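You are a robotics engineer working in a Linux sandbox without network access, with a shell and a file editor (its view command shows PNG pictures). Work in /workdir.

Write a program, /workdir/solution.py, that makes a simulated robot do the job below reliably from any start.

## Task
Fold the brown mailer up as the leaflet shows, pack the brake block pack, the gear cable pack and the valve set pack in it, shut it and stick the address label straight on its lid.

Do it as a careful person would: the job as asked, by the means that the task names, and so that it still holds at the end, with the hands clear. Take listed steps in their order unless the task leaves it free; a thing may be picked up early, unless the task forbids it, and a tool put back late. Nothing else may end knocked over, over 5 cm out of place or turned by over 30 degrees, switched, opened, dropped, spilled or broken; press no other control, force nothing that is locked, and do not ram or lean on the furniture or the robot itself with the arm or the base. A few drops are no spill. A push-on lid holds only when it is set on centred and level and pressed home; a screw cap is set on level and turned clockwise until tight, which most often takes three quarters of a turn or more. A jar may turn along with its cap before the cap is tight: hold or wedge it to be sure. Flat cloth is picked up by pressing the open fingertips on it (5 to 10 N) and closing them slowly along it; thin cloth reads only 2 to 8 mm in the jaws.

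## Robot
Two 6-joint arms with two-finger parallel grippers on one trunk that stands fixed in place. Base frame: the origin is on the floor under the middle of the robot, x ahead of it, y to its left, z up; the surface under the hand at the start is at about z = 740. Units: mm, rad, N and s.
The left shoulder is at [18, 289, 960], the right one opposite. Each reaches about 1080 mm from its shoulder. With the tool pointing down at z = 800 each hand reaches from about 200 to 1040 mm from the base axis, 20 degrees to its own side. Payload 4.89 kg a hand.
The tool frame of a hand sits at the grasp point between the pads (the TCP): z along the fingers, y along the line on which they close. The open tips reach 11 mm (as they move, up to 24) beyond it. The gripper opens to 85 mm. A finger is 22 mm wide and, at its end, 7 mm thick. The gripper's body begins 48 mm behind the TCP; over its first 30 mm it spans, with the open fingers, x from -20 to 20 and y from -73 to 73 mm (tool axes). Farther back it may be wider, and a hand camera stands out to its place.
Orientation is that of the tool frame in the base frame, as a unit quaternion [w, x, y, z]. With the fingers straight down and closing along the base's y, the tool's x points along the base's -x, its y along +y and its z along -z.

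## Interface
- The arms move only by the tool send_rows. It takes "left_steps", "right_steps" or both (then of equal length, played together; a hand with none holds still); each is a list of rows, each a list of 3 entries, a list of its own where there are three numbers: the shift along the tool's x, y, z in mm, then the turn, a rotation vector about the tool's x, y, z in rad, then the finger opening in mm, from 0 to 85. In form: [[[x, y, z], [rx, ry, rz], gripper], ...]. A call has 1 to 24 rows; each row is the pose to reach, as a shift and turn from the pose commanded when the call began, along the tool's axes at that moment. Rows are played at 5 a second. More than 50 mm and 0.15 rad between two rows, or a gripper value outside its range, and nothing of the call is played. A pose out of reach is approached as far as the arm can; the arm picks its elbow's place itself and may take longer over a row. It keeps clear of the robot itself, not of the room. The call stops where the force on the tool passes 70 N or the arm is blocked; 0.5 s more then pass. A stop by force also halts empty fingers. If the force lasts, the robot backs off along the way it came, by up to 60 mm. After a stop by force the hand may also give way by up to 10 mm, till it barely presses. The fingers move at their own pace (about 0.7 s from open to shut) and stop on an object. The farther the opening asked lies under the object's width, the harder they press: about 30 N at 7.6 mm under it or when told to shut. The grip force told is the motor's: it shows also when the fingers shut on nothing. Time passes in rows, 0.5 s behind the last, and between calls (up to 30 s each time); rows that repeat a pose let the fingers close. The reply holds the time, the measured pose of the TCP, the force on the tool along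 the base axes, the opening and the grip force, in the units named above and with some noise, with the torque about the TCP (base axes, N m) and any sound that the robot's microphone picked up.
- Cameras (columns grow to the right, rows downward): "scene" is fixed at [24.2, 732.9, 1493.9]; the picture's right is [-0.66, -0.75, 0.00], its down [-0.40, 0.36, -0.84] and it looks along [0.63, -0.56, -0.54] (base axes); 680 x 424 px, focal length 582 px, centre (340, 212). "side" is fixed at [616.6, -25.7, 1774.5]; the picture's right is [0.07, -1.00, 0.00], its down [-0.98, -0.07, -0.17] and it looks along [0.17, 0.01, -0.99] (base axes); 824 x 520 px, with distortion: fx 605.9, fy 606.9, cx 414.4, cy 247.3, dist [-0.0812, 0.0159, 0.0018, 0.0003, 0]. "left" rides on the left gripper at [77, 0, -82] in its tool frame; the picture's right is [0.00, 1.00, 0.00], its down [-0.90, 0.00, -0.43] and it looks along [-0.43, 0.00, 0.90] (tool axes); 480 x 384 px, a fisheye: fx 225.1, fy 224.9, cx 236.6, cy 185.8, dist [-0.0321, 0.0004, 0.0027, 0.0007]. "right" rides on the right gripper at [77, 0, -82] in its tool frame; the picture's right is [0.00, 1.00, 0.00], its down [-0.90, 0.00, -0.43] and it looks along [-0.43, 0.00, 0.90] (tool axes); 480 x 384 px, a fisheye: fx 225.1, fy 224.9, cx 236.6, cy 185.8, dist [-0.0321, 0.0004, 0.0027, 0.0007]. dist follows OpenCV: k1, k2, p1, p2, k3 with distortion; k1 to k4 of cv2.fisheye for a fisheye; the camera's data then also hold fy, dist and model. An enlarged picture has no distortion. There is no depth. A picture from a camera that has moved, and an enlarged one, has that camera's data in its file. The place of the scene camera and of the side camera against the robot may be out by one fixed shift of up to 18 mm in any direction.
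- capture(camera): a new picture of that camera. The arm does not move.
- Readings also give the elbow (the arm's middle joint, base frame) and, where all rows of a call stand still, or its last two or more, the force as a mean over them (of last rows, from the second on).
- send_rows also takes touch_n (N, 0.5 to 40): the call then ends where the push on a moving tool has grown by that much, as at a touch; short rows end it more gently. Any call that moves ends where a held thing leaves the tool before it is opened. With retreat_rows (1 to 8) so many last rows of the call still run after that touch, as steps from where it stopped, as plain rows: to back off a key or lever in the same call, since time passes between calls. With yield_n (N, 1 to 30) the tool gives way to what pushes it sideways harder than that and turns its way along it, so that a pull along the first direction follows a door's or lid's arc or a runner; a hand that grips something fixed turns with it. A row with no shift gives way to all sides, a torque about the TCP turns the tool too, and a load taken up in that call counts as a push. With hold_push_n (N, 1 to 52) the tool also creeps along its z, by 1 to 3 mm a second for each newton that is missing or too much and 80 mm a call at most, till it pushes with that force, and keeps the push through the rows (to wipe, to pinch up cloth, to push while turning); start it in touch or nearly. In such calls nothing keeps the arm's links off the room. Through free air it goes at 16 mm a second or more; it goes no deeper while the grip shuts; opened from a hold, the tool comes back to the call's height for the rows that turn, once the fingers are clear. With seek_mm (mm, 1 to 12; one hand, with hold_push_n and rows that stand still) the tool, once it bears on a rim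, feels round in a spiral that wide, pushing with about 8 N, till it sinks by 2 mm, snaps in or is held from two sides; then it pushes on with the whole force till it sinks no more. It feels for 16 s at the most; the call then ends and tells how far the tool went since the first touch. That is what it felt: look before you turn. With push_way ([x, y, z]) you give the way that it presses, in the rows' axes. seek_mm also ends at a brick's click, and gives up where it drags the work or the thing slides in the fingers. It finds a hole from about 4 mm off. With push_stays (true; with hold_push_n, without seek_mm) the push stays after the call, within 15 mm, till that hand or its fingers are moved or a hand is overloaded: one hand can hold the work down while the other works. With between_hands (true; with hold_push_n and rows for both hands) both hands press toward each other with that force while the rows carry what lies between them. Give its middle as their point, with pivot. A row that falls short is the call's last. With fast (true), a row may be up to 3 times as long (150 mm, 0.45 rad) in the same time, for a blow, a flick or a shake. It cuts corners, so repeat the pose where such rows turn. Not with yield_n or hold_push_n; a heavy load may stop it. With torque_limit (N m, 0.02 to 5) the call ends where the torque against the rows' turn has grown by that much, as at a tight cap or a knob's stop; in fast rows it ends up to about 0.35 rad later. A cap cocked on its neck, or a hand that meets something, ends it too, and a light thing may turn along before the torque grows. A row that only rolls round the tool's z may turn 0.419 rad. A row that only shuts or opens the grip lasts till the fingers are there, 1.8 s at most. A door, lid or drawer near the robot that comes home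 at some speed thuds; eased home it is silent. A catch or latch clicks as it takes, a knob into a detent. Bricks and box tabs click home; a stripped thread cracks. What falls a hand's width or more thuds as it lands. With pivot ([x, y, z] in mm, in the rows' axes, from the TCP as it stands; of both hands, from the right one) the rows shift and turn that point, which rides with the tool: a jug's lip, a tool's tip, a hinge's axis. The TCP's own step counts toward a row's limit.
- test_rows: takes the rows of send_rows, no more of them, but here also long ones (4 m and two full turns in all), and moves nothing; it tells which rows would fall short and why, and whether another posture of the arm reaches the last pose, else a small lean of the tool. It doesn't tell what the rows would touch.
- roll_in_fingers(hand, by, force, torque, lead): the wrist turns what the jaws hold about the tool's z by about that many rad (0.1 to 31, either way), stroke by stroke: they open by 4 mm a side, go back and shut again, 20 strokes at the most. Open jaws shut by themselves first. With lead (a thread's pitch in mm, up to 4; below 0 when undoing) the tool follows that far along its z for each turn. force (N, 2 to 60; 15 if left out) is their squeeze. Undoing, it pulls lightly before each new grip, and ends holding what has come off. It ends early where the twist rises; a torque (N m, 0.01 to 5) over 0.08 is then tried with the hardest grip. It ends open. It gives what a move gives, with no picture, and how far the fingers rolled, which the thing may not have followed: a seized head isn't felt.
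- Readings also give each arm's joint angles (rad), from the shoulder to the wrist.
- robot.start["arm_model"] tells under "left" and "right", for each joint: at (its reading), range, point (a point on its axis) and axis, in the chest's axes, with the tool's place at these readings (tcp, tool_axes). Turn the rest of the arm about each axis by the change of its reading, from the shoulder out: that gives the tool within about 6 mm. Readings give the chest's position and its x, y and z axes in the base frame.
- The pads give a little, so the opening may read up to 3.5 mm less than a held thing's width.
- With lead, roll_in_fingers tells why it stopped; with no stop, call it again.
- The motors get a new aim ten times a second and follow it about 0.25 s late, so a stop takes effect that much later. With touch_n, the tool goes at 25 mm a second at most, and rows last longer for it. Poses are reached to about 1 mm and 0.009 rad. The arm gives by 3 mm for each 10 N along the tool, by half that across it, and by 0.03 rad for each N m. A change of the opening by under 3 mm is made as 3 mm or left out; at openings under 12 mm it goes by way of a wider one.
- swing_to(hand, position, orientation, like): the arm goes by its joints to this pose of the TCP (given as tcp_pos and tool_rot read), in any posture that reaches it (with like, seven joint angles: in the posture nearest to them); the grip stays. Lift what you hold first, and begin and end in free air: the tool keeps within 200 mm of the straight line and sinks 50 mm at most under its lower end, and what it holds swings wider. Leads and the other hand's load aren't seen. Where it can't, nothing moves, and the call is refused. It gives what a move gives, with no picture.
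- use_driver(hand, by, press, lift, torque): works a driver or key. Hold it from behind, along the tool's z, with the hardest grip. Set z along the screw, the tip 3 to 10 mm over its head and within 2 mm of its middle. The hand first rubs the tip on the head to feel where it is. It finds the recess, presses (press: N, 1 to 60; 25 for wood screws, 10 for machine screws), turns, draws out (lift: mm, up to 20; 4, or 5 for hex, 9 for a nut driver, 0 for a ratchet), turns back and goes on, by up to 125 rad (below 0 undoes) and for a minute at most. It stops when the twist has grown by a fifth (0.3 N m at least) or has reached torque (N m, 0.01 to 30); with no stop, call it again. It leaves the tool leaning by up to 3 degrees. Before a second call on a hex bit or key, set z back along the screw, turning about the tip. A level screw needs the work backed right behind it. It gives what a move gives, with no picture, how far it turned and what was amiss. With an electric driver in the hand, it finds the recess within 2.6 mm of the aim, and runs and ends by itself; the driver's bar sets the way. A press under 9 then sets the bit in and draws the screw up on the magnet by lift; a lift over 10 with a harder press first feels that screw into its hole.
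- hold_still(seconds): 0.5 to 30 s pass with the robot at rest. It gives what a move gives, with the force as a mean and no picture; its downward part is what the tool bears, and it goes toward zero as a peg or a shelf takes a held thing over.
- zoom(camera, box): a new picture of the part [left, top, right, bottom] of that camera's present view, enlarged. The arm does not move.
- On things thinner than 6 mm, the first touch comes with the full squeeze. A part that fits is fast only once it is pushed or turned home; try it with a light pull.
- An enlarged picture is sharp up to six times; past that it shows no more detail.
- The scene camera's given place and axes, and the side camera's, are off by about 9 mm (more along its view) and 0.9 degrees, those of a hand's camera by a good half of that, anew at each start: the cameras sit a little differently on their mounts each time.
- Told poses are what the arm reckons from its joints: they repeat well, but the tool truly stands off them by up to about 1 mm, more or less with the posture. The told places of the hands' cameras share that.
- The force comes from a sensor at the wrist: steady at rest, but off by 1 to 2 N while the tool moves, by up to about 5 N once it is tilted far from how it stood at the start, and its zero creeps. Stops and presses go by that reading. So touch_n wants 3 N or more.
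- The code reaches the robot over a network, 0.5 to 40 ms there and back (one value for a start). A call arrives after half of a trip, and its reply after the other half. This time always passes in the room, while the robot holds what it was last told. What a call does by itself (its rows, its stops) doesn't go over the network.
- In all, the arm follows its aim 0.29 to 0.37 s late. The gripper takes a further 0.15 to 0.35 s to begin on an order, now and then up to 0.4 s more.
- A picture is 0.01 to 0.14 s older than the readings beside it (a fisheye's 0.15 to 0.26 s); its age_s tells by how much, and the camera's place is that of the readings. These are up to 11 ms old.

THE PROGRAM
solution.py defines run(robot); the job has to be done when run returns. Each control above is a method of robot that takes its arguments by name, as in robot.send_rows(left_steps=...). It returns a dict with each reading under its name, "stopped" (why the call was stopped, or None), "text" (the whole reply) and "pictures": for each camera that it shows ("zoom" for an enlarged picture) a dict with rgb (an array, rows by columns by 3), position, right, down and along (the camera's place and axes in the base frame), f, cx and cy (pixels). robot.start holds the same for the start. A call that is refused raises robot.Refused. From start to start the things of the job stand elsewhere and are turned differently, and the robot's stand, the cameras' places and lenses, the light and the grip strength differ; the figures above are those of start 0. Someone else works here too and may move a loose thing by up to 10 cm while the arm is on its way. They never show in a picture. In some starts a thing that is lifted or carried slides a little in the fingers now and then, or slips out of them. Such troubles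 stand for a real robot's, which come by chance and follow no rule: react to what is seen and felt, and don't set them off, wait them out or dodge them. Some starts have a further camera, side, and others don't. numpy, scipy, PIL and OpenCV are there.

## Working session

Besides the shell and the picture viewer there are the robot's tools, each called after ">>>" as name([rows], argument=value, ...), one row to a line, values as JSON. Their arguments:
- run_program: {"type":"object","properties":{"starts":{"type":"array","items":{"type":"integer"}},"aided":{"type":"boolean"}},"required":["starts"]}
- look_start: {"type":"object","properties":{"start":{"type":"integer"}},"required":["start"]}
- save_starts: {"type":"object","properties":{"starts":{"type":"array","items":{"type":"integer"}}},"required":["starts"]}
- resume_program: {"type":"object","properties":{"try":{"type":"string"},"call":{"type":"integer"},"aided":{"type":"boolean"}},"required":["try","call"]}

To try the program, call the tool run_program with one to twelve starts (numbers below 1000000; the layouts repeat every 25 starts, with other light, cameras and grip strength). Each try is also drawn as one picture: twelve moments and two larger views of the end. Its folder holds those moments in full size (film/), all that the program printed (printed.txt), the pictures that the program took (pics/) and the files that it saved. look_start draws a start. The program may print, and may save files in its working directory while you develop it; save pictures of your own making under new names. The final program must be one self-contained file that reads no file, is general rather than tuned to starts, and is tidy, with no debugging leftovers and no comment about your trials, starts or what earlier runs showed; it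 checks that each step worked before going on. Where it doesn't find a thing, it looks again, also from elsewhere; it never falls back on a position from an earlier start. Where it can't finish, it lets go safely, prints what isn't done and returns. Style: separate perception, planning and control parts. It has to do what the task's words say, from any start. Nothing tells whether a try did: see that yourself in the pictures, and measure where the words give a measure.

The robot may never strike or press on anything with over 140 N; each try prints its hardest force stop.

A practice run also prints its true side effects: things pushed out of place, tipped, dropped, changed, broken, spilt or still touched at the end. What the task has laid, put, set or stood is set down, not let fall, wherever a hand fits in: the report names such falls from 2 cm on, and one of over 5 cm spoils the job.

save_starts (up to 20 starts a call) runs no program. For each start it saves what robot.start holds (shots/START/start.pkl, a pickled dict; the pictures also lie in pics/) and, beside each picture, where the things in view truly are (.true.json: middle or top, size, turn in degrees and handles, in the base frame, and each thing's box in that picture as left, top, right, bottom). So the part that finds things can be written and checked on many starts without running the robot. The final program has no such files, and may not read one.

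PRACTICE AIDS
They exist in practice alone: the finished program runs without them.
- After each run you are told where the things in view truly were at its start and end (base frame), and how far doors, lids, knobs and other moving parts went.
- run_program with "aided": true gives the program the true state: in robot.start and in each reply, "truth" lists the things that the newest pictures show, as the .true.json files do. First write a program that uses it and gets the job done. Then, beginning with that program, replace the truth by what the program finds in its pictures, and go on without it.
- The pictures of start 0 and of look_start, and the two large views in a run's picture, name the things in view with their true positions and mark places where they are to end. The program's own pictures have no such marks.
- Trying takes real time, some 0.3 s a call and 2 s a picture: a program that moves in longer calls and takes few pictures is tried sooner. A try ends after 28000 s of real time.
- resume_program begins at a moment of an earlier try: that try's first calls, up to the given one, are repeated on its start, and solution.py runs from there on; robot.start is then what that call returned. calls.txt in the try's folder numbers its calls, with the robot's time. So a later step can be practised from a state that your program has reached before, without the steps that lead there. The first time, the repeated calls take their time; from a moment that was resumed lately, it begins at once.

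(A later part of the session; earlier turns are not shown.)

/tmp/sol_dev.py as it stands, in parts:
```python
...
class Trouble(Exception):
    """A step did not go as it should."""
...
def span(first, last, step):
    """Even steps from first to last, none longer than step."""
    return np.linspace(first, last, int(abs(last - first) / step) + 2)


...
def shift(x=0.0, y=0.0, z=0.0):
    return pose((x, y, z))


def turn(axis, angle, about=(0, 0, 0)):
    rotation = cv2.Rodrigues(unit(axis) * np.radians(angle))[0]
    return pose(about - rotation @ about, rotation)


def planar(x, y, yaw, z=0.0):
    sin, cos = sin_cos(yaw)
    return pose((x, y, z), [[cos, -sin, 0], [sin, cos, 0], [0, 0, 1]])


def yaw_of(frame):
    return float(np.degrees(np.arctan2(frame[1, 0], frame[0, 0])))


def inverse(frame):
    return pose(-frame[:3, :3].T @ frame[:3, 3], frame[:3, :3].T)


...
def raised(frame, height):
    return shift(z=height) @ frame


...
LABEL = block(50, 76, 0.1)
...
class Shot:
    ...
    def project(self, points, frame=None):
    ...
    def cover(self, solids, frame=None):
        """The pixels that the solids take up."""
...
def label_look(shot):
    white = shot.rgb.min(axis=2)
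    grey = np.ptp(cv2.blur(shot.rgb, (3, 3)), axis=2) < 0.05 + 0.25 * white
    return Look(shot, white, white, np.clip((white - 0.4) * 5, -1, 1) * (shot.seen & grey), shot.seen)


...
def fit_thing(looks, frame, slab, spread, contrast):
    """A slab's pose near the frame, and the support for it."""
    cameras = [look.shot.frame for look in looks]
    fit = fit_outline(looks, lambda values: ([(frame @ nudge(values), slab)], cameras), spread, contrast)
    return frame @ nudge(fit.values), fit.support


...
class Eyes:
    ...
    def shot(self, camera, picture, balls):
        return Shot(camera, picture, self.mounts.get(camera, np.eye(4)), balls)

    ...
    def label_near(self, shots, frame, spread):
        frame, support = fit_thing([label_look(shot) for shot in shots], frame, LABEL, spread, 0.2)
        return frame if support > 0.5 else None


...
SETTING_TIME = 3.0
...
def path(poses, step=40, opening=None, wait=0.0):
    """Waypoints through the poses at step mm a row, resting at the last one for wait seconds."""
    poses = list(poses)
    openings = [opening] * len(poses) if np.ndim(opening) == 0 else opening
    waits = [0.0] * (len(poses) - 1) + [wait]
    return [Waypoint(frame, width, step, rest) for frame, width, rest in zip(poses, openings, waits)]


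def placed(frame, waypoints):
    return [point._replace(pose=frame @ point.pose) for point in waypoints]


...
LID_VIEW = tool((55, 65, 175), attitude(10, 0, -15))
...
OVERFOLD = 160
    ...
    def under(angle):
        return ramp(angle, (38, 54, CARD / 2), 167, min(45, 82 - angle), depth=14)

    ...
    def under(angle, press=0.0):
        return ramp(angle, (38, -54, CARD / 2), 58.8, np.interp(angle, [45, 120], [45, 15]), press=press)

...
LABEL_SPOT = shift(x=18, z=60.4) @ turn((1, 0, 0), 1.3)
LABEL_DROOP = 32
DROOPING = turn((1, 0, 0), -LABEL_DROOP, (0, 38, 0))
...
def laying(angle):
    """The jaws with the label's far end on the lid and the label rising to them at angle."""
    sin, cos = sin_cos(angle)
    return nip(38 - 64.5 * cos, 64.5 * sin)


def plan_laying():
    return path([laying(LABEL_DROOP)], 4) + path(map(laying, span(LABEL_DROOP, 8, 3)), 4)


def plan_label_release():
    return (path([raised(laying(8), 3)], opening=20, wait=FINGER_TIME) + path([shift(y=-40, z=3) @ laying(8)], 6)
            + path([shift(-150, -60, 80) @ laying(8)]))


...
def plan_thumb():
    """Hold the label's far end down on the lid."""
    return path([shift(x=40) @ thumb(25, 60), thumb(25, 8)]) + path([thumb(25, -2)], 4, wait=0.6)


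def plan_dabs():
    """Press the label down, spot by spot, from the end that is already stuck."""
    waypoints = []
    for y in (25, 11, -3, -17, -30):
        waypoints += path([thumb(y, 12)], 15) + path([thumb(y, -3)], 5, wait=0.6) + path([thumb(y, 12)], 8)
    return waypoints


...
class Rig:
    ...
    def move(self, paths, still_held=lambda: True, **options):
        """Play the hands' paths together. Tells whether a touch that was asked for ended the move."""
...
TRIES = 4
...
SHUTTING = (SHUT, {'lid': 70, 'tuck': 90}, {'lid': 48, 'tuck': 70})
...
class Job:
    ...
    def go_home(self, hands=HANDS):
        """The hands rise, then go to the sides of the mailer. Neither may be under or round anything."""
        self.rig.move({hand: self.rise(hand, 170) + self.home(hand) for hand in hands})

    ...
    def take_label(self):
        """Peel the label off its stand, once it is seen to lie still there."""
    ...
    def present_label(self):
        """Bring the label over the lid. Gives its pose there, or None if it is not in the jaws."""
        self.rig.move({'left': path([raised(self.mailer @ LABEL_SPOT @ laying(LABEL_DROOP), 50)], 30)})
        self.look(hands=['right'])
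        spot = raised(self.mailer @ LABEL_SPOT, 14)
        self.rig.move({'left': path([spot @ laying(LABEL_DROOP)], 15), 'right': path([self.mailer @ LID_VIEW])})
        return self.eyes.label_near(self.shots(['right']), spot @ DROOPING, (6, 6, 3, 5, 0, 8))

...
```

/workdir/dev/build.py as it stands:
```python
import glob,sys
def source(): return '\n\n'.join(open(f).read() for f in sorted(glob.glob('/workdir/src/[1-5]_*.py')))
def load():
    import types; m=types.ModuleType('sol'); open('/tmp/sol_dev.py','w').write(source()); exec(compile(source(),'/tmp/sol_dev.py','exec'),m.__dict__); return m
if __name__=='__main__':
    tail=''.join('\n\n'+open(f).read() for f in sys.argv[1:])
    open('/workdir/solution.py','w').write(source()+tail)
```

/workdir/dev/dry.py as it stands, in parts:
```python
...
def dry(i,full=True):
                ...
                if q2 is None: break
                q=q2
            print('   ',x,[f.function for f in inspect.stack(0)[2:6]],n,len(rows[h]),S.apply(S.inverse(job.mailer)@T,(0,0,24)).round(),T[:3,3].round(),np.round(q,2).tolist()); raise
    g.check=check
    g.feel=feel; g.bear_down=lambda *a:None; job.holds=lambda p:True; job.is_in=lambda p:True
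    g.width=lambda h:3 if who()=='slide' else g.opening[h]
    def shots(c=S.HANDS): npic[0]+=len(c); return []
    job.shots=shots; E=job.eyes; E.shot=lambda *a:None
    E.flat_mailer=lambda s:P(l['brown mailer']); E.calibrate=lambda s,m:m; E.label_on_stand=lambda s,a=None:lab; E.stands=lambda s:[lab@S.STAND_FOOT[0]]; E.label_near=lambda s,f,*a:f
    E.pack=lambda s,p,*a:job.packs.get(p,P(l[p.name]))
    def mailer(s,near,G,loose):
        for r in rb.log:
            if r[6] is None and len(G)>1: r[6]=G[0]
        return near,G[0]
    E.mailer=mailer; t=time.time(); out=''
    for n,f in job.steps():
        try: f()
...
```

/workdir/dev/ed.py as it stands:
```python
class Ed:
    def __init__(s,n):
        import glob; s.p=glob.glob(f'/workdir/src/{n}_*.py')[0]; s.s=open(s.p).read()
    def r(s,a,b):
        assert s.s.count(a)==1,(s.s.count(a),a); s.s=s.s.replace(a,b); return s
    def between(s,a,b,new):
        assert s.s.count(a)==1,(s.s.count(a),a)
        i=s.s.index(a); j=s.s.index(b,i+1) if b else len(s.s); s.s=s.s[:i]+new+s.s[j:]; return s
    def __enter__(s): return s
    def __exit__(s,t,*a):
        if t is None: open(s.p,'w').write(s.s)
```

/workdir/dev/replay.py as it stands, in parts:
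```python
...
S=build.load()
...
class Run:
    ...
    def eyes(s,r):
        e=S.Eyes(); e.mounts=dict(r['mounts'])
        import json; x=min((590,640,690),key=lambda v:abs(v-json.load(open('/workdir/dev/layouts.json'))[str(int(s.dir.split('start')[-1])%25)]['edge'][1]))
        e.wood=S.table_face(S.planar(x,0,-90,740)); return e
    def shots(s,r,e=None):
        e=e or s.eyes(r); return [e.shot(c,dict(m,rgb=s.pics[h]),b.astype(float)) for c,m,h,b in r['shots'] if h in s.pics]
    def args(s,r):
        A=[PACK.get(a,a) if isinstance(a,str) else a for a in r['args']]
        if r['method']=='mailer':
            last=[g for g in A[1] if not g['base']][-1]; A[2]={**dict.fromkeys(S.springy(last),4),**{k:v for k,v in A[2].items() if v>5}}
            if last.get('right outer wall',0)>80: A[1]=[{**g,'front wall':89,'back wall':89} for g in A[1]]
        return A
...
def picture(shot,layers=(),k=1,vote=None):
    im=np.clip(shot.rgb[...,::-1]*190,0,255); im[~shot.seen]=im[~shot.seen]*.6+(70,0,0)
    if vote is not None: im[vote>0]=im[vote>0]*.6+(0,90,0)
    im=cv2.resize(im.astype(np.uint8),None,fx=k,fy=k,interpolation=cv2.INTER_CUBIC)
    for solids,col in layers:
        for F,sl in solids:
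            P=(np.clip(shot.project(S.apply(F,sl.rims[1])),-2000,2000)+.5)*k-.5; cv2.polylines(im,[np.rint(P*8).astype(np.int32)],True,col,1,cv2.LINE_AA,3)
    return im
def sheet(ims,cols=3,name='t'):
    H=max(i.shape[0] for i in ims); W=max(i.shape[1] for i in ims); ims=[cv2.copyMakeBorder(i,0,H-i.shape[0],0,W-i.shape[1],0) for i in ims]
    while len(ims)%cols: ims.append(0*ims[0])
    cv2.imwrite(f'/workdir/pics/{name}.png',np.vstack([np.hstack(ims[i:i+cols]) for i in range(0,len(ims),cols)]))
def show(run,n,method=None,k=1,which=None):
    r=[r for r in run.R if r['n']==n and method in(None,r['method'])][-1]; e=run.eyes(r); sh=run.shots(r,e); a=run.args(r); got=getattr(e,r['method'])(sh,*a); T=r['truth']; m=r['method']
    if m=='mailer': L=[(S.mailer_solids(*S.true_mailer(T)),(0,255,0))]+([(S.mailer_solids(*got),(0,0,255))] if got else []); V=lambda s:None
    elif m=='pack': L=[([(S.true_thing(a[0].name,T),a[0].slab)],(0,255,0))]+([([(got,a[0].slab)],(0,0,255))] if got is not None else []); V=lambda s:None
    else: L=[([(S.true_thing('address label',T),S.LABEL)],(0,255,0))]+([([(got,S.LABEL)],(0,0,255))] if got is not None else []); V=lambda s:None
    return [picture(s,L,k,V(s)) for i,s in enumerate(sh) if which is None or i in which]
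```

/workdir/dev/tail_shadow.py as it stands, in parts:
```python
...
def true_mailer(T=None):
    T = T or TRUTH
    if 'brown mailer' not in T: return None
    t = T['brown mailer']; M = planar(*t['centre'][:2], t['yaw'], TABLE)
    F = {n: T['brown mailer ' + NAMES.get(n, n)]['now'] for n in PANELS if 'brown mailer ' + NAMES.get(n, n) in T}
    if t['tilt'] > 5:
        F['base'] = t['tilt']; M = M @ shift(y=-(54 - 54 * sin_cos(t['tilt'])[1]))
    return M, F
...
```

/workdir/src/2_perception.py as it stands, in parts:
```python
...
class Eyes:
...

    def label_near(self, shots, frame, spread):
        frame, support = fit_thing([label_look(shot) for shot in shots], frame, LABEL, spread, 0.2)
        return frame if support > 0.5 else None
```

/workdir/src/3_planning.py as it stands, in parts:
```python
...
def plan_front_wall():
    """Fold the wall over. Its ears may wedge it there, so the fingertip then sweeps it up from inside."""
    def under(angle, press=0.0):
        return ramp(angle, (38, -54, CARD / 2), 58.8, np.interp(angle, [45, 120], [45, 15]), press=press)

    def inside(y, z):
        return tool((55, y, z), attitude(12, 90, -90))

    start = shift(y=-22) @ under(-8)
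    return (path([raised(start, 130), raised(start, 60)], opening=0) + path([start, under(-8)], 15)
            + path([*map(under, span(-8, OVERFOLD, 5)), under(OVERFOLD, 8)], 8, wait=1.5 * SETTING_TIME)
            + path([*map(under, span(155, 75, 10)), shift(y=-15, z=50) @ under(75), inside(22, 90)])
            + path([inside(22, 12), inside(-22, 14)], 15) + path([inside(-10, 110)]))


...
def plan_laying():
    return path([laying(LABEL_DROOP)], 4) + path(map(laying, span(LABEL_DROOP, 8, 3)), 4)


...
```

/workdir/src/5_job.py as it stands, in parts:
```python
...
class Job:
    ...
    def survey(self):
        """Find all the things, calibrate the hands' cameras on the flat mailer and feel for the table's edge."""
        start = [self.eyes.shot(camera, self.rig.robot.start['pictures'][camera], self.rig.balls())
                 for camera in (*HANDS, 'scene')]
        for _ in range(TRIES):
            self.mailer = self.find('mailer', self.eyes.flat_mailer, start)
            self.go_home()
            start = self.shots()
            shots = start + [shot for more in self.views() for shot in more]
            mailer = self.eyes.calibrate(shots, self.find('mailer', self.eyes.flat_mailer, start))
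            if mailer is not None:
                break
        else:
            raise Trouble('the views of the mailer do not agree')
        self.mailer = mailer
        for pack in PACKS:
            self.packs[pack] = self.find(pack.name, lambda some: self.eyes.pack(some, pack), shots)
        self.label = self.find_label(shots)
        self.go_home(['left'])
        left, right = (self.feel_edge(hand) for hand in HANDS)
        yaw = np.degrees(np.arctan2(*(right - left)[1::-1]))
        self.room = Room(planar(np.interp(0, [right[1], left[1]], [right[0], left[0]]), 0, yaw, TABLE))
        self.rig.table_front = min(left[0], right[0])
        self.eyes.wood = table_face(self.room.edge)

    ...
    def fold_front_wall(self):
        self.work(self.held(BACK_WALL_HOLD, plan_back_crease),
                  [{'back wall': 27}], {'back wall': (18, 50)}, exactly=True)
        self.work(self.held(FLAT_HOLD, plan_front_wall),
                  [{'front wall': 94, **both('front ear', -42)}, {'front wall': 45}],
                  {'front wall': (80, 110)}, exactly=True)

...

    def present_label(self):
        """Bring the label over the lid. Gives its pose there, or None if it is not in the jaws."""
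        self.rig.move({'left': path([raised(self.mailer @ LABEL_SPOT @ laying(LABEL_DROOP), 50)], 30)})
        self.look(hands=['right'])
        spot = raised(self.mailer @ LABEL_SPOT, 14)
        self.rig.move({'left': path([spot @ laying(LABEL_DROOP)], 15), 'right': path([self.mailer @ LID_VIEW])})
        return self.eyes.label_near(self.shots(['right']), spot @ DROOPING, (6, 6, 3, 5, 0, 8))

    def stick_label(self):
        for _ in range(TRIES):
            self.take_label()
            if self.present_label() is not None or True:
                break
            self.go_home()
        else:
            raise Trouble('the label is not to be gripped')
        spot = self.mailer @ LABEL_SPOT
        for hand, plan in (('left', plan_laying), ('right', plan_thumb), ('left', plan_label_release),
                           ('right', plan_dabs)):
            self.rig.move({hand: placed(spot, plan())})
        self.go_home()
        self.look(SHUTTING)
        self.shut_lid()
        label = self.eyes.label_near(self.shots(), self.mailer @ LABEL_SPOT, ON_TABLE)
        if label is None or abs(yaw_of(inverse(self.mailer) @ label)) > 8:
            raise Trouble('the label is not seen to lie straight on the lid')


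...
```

```bash
cd /workdir; export OMP_NUM_THREADS=1; python3 - <<'E'
import sys; sys.path.insert(0,'dev')
from ed import Ed
with Ed(3) as e:
    e.r("""            + path([*map(under, span(-8, OVERFOLD, 5)), under(OVERFOLD, 8)], 8, wait=1.5 * SETTING_TIME)
""","""            + path([*map(under, angles), under(OVERFOLD, 8)], 8, wait=1.5 * SETTING_TIME)
""")
    e.r("""    start = shift(y=-22) @ under(-8)
    return (path([raised(start, 130), raised(start, 60)], opening=0) + path([start, under(-8)], 15)
""","""    # The stretch in which the ears meet the flat sides is taken slowly.
    angles = [*span(-8, 128, 5), *span(130, 144, 1.5), *span(147, OVERFOLD, 4)]
    start = shift(y=-22) @ under(-8)
    return (path([raised(start, 130), raised(start, 60)], opening=0) + path([start, under(-8)], 15)
""")
with Ed(5) as e:
    e.r("{'front wall': 45}],","{'front wall': 68}, {'front wall': 40}],")
from replay import *
ims=[]
for d in sorted(glob.glob('runs/090_*')):
    run=Run(d[5:]); r=[r for r in run.R if r['method']=='label_near'][0]
    e=run.eyes(r); sh=run.shots(r,e); fr,sp=r['args']; t=r['truth']['address label']
    look=S.label_look(sh[0]); F,sup=S.fit_thing([look],fr,S.LABEL,sp,0.2)
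    M,_=S.true_mailer(r['truth'])
    print(d[5:],f'{sup:.2f}','expected',np.round(fr[:3,3]-t['centre'],1),'fit',np.round(F[:3,3]-t['centre'],1),'yaw',round(S.yaw_of(fr)-t['yaw'],1),round(S.yaw_of(F)-t['yaw'],1),'tilt',t['tilt'],round(np.degrees(np.arccos(F[2,2]))))
    im=picture(sh[0],[([(fr,S.LABEL)],(0,255,0)),([(F,S.LABEL)],(0,0,255))],3); c=((sh[0].project(np.array(t['centre']))+.5)*3).astype(int); ims.append(im[max(0,c[1]-220):c[1]+220,max(0,c[0]-300):c[0]+300])
sheet(ims,3)
E
```

```text
090_start76 1.00 expected [-1.1  1.6  0.7] fit [ 0.3 -0.6  0.4] yaw 0.2 -0.2 tilt 32 30
090_start82 1.00 expected [-1.8  2.4  1.7] fit [0.2 0.8 1.4] yaw -0.8 -0.6 tilt 32 31
090_start88 0.89 expected [-2.1 -0.4  0.7] fit [-0.1 -1.9  0.2] yaw 0.1 0.2 tilt 31 30
090_start91 0.94 expected [0.  1.6 1.7] fit [0.2 1.2 2.2] yaw -0.3 0.2 tilt 32 30
090_start93 1.00 expected [-1.1  0.8  0.7] fit [ 0.5 -0.9  0.4] yaw -0.4 0.3 tilt 32 30
090_start95 1.00 expected [-0.2  1.3  1.7] fit [ 0.2 -1.2  2. ] yaw 0.7 -0.2 tilt 31 31
```

View /workdir/pics/t.png

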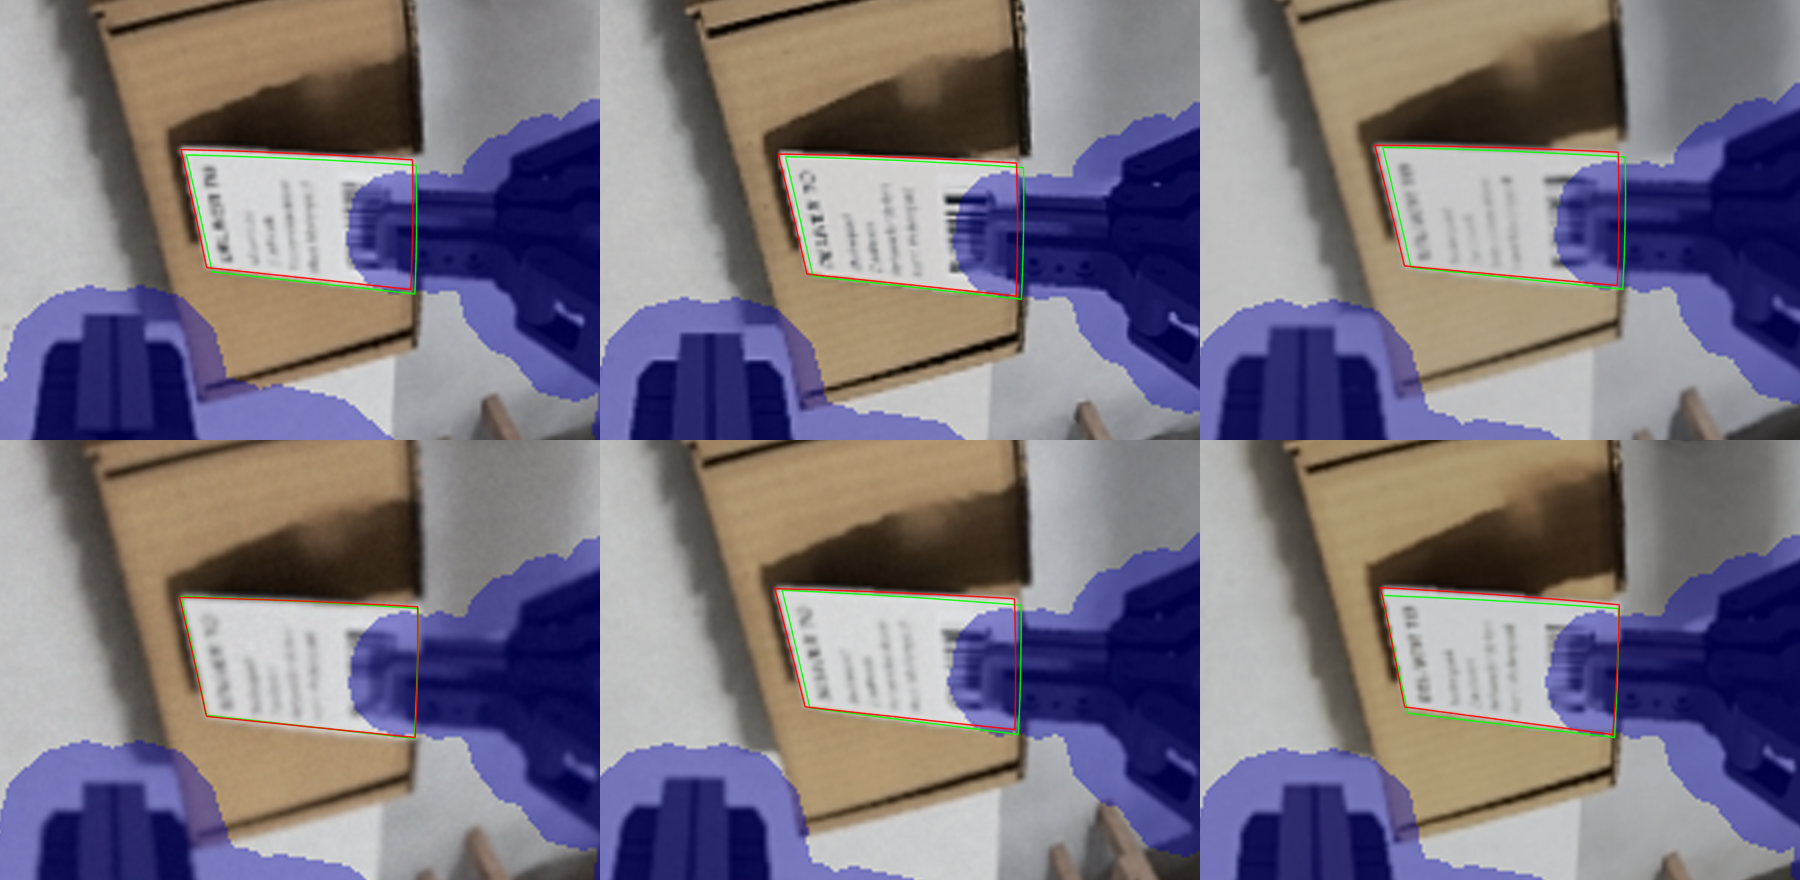

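```bash
cd /workdir; export OMP_NUM_THREADS=1; python3 - <<'E'
import sys; sys.path.insert(0,'dev')
from ed import Ed
with Ed(2) as e:
    e.between('    def label_near(',None,'''    def label_near(self, shots, frame, spread):
        """The label on or over the lid."""
        looks = [label_look(shot) for shot in shots]
        fits = [fit_thing(looks, frame @ planar(0, 0, yaw), LABEL, spread, 0.2) for yaw in (0, -14, 14)]
        frame, support = max(fits, key=lambda fit: fit[1] + 0.1 * (fit is fits[0]))
        white = max(look.vote[look.shot.cover([(frame, LABEL)])].mean() for look in looks)
        return frame if support > 0.5 and white > 0.3 else None
''')
with Ed(5) as e:
    e.between('    def present_label(self):','        self.go_home()\n        self.look(SHUTTING)','''    def present_label(self):
        """Bring the label over the lid. Gives how far it sits askew in the jaws, or None if it is not in them."""
        self.rig.move({'left': path([raised(self.mailer @ LABEL_SPOT @ laying(LABEL_DROOP), 50)], 30)})
        self.look(hands=['right'])
        spot = raised(self.mailer @ LABEL_SPOT, 14)
        self.rig.move({'left': path([spot @ laying(LABEL_DROOP)], 15), 'right': path([self.mailer @ LID_VIEW])})
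        label = self.eyes.label_near(self.shots(['right']), spot @ DROOPING, (6, 6, 3, 5, 5, 8))
        if label is None:
            return None
        askew = inverse(spot) @ label @ inverse(DROOPING)
        return planar(*askew[:2, 3], yaw_of(askew))

    def stick_label(self):
        for _ in range(TRIES):
            self.take_label()
            askew = self.present_label()
            if askew is not None:
                break
            self.go_home()
        else:
            raise Trouble('the label is not to be gripped')
        spot = self.mailer @ LABEL_SPOT
        self.rig.move({'left': placed(spot @ inverse(askew), plan_laying())})
        self.rig.move({'right': placed(spot, plan_thumb())})
        self.rig.move({'left': placed(spot @ inverse(askew), plan_label_release())})
        self.rig.move({'right': placed(spot, plan_dabs())})
''')
with Ed(3) as e:
    e.r("""    return path([laying(LABEL_DROOP)], 4) + path(map(laying, span(LABEL_DROOP, 8, 3)), 4)
""","""    return path([raised(laying(LABEL_DROOP), 10), *map(laying, span(LABEL_DROOP, 8, 3))], 4)
""")
from replay import *
rng=np.random.default_rng(0)
for d in sorted(glob.glob('runs/090_*'))+sorted(glob.glob('runs/08[46]_*')):
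    run=Run(d[5:]); s=d[5:]
    for r in [r for r in run.R if r['method']=='label_near']:
        e=run.eyes(r); sh=run.shots(r,e); fr,sp=r['args']; t=r['truth']['address label']
        if len(sh)==1: sp=(6,6,3,5,5,8)
        for k in range(4 if len(sh)==1 else 1):
            f0=fr if k==0 else fr@S.planar(*rng.uniform(-7,7,2),rng.uniform(-20,20))
            if k: f0=S.shift(*rng.uniform(-7,7,2))@S.turn((0,0,1),rng.uniform(-18,18),fr[:3,3])@fr
            F=e.label_near(sh,f0,sp)
            s+=' NONE' if F is None else f" ({(F[0,3]-t['centre'][0]):.0f} {(F[1,3]-t['centre'][1]):.0f} {S.yaw_of(F)-t['yaw']:.1f})"
        if F is not None: s+=' w%.2f |'%max(S.label_look(x).vote[x.cover([(F,S.LABEL)])].mean() for x in sh)
    print(s)
E
```

```text
090_start76 (1 -0 -1.3) (-1 1 0.6) (1 0 -4.4) (0 1 -1.7) w0.76 | (-1 1 0.4) w1.00 |
090_start82 (0 1 -1.1) (-0 2 -0.8) (1 -0 0.0) (0 1 -1.7) w0.75 | (-1 1 1.3) w1.00 |
090_start88 (0 -1 -0.8) (-0 -0 -2.4) (1 -3 0.5) (-2 1 -5.8) w0.75 | (-1 -0 0.7) w1.00 |
090_start91 (1 2 -0.8) (1 1 -3.8) (1 1 0.2) (-1 3 4.7) w0.74 | (-1 0 0.6) w1.00 |
090_start93 (1 -0 -0.7) (-0 -1 1.2) (1 -1 0.7) (1 -3 0.9) w0.76 | (-1 1 -0.4) w1.00 |
090_start95 (0 -1 -1.0) (0 -2 -0.1) (0 -1 -1.8) (0 -2 1.4) w0.74 | (-2 1 0.5) w1.00 |
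084_start52 (0 -0 0.4) w1.00 |
084_start54 (-1 -1 1.4) w1.00 |
084_start63 (-1 0 0.2) w1.00 |
084_start64 (-1 -1 0.2) w1.00 |
084_start65 (-1 1 -0.4) w1.00 |
084_start67 (-2 -0 1.3) w1.00 |
086_start66 (0 -0 0.6) w1.00 |
086_start68
086_start69 (-1 0 -1.0) w1.00 |
086_start70 (-1 1 0.7) w1.00 |
086_start71 (-1 1 0.6) w1.00 |
086_start72 (-1 1 0.7) w1.00 |
086_start73 (-1 0 0.3) w1.00 |
086_start74 (-0 0 0.2) w1.00 |
```

```bash
cd /workdir; export OMP_NUM_THREADS=1; python3 - <<'E'
import sys; sys.path.insert(0,'dev')
from ed import Ed
with Ed(5) as e:
    e.r("spot @ DROOPING, (6, 6, 3, 5, 5, 8))","spot @ DROOPING, IN_JAWS)")
    e.r("askew = inverse(spot) @ label @ inverse(DROOPING)","askew = inverse(spot @ DROOPING) @ label")
with Ed(2) as e:
    e.r("ON_TABLE = (30, 30, 0, 0, 0, 15)\n","# How far a thing may be off along x, y and z, and turned about them.\nON_TABLE = (30, 30, 0, 0, 0, 15)\nIN_JAWS = (8, 8, 2, 3, 0, 10)\n")
from replay import *
rng=np.random.default_rng(0)
for d in sorted(glob.glob('runs/090_*')):
    run=Run(d[5:]); s=d[5:]
    r=[r for r in run.R if r['method']=='label_near'][0]
    e=run.eyes(r); sh=run.shots(r,e); fr,sp=r['args']; t=r['truth']['address label']
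    for k in range(7):
        f0=fr if k==0 else fr@S.planar(*rng.uniform(-8,8,2),rng.uniform(-22,22))
        F=e.label_near(sh,f0,S.IN_JAWS)
        s+=' NONE' if F is None else f" ({(F[0,3]-t['centre'][0]):.0f} {(F[1,3]-t['centre'][1]):.0f} {S.yaw_of(F)-t['yaw']:.1f})"
    print(s)
E
python3 dev/build.py dev/tail_shadow.py
```

```text
090_start76 (0 -1 -0.0) (0 -0 -3.0) (0 -0 0.5) (0 -0 0.1) (0 -0 -2.4) (-8 -0 1.6) (0 -0 0.3)
090_start82 (0 1 -0.5) (-0 2 -2.8) (0 1 -0.1) (0 1 0.6) (0 1 -0.2) (0 1 -1.4) (0 1 -0.9)
090_start88 (0 -2 0.4) (0 -1 2.2) (0 -2 -0.1) (-0 -2 0.1) (0 -2 0.6) (0 -1 1.7) (0 -1 0.2)
090_start91 (0 1 0.3) (0 1 0.1) (0 2 -3.7) (0 2 -3.0) (0 1 0.6) (0 2 -0.1) (0 2 1.8)
090_start93 (1 -1 0.5) (1 -0 0.6) (1 -0 2.1) (1 -1 1.0) (1 -0 1.2) (1 -0 1.1) (1 -1 0.8)
090_start95 (0 -1 -0.3) (0 -1 -2.0) (0 -1 0.2) (0 -0 1.3) (0 -1 -1.1) (0 -1 -1.0) (0 -1 2.0)
```

```bash
cd /workdir; cat > dev/lint.py <<'E'
import sys,re,ast; sys.path.insert(0,'/workdir/dev')
import glob
src='\n\n\n'.join(open(f).read().rstrip('\n') for f in sorted(glob.glob('/workdir/src/*.py')))+'\n'
t=ast.parse(src); names=set()
for n in ast.walk(t):
    if isinstance(n,(ast.FunctionDef,ast.ClassDef)): names.add(n.name)
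    if isinstance(n,ast.Assign) and n.col_offset in(0,4):
        for x in ast.walk(n.targets[0]):
            if isinstance(x,ast.Name) and x.id.isupper(): names.add(x.id)
    if isinstance(n,(ast.Import,ast.ImportFrom)): names|={a.name for a in n.names}
print('unused',[n for n in names if len(re.findall(r'\b'+n+r'\b',src))<2 and not n.startswith('__') and '.' not in n])
for f in ast.walk(t):
    if isinstance(f,ast.FunctionDef):
        st={x.id for x in ast.walk(f) if isinstance(x,ast.Name) and isinstance(x.ctx,ast.Store)}|{a.arg for a in f.args.args}
        ld={x.id for x in ast.walk(f) if isinstance(x,ast.Name) and isinstance(x.ctx,ast.Load)}
        if st-ld-{'_','self'}: print('locals',f.name,st-ld-{'_','self'})
print('long',[(i+1,len(l)) for i,l in enumerate(src.split('\n')) if len(l)>120], 'lines',src.count('\n'))
print('no doc',[f.name for f in ast.walk(t) if isinstance(f,(ast.FunctionDef,ast.ClassDef)) and not ast.get_docstring(f) and f.end_lineno-f.lineno>9])
E
python3 dev/lint.py
```

```text
unused ['run', 'numpy']
locals grips {'pack'}
long [] lines 2129
no doc ['run', '__init__', 'unhidden', 'steps', 'bring_to_edge', 'close_side', 'put_in', 'pack_all', 'fold_lid', 'stick_label']
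```

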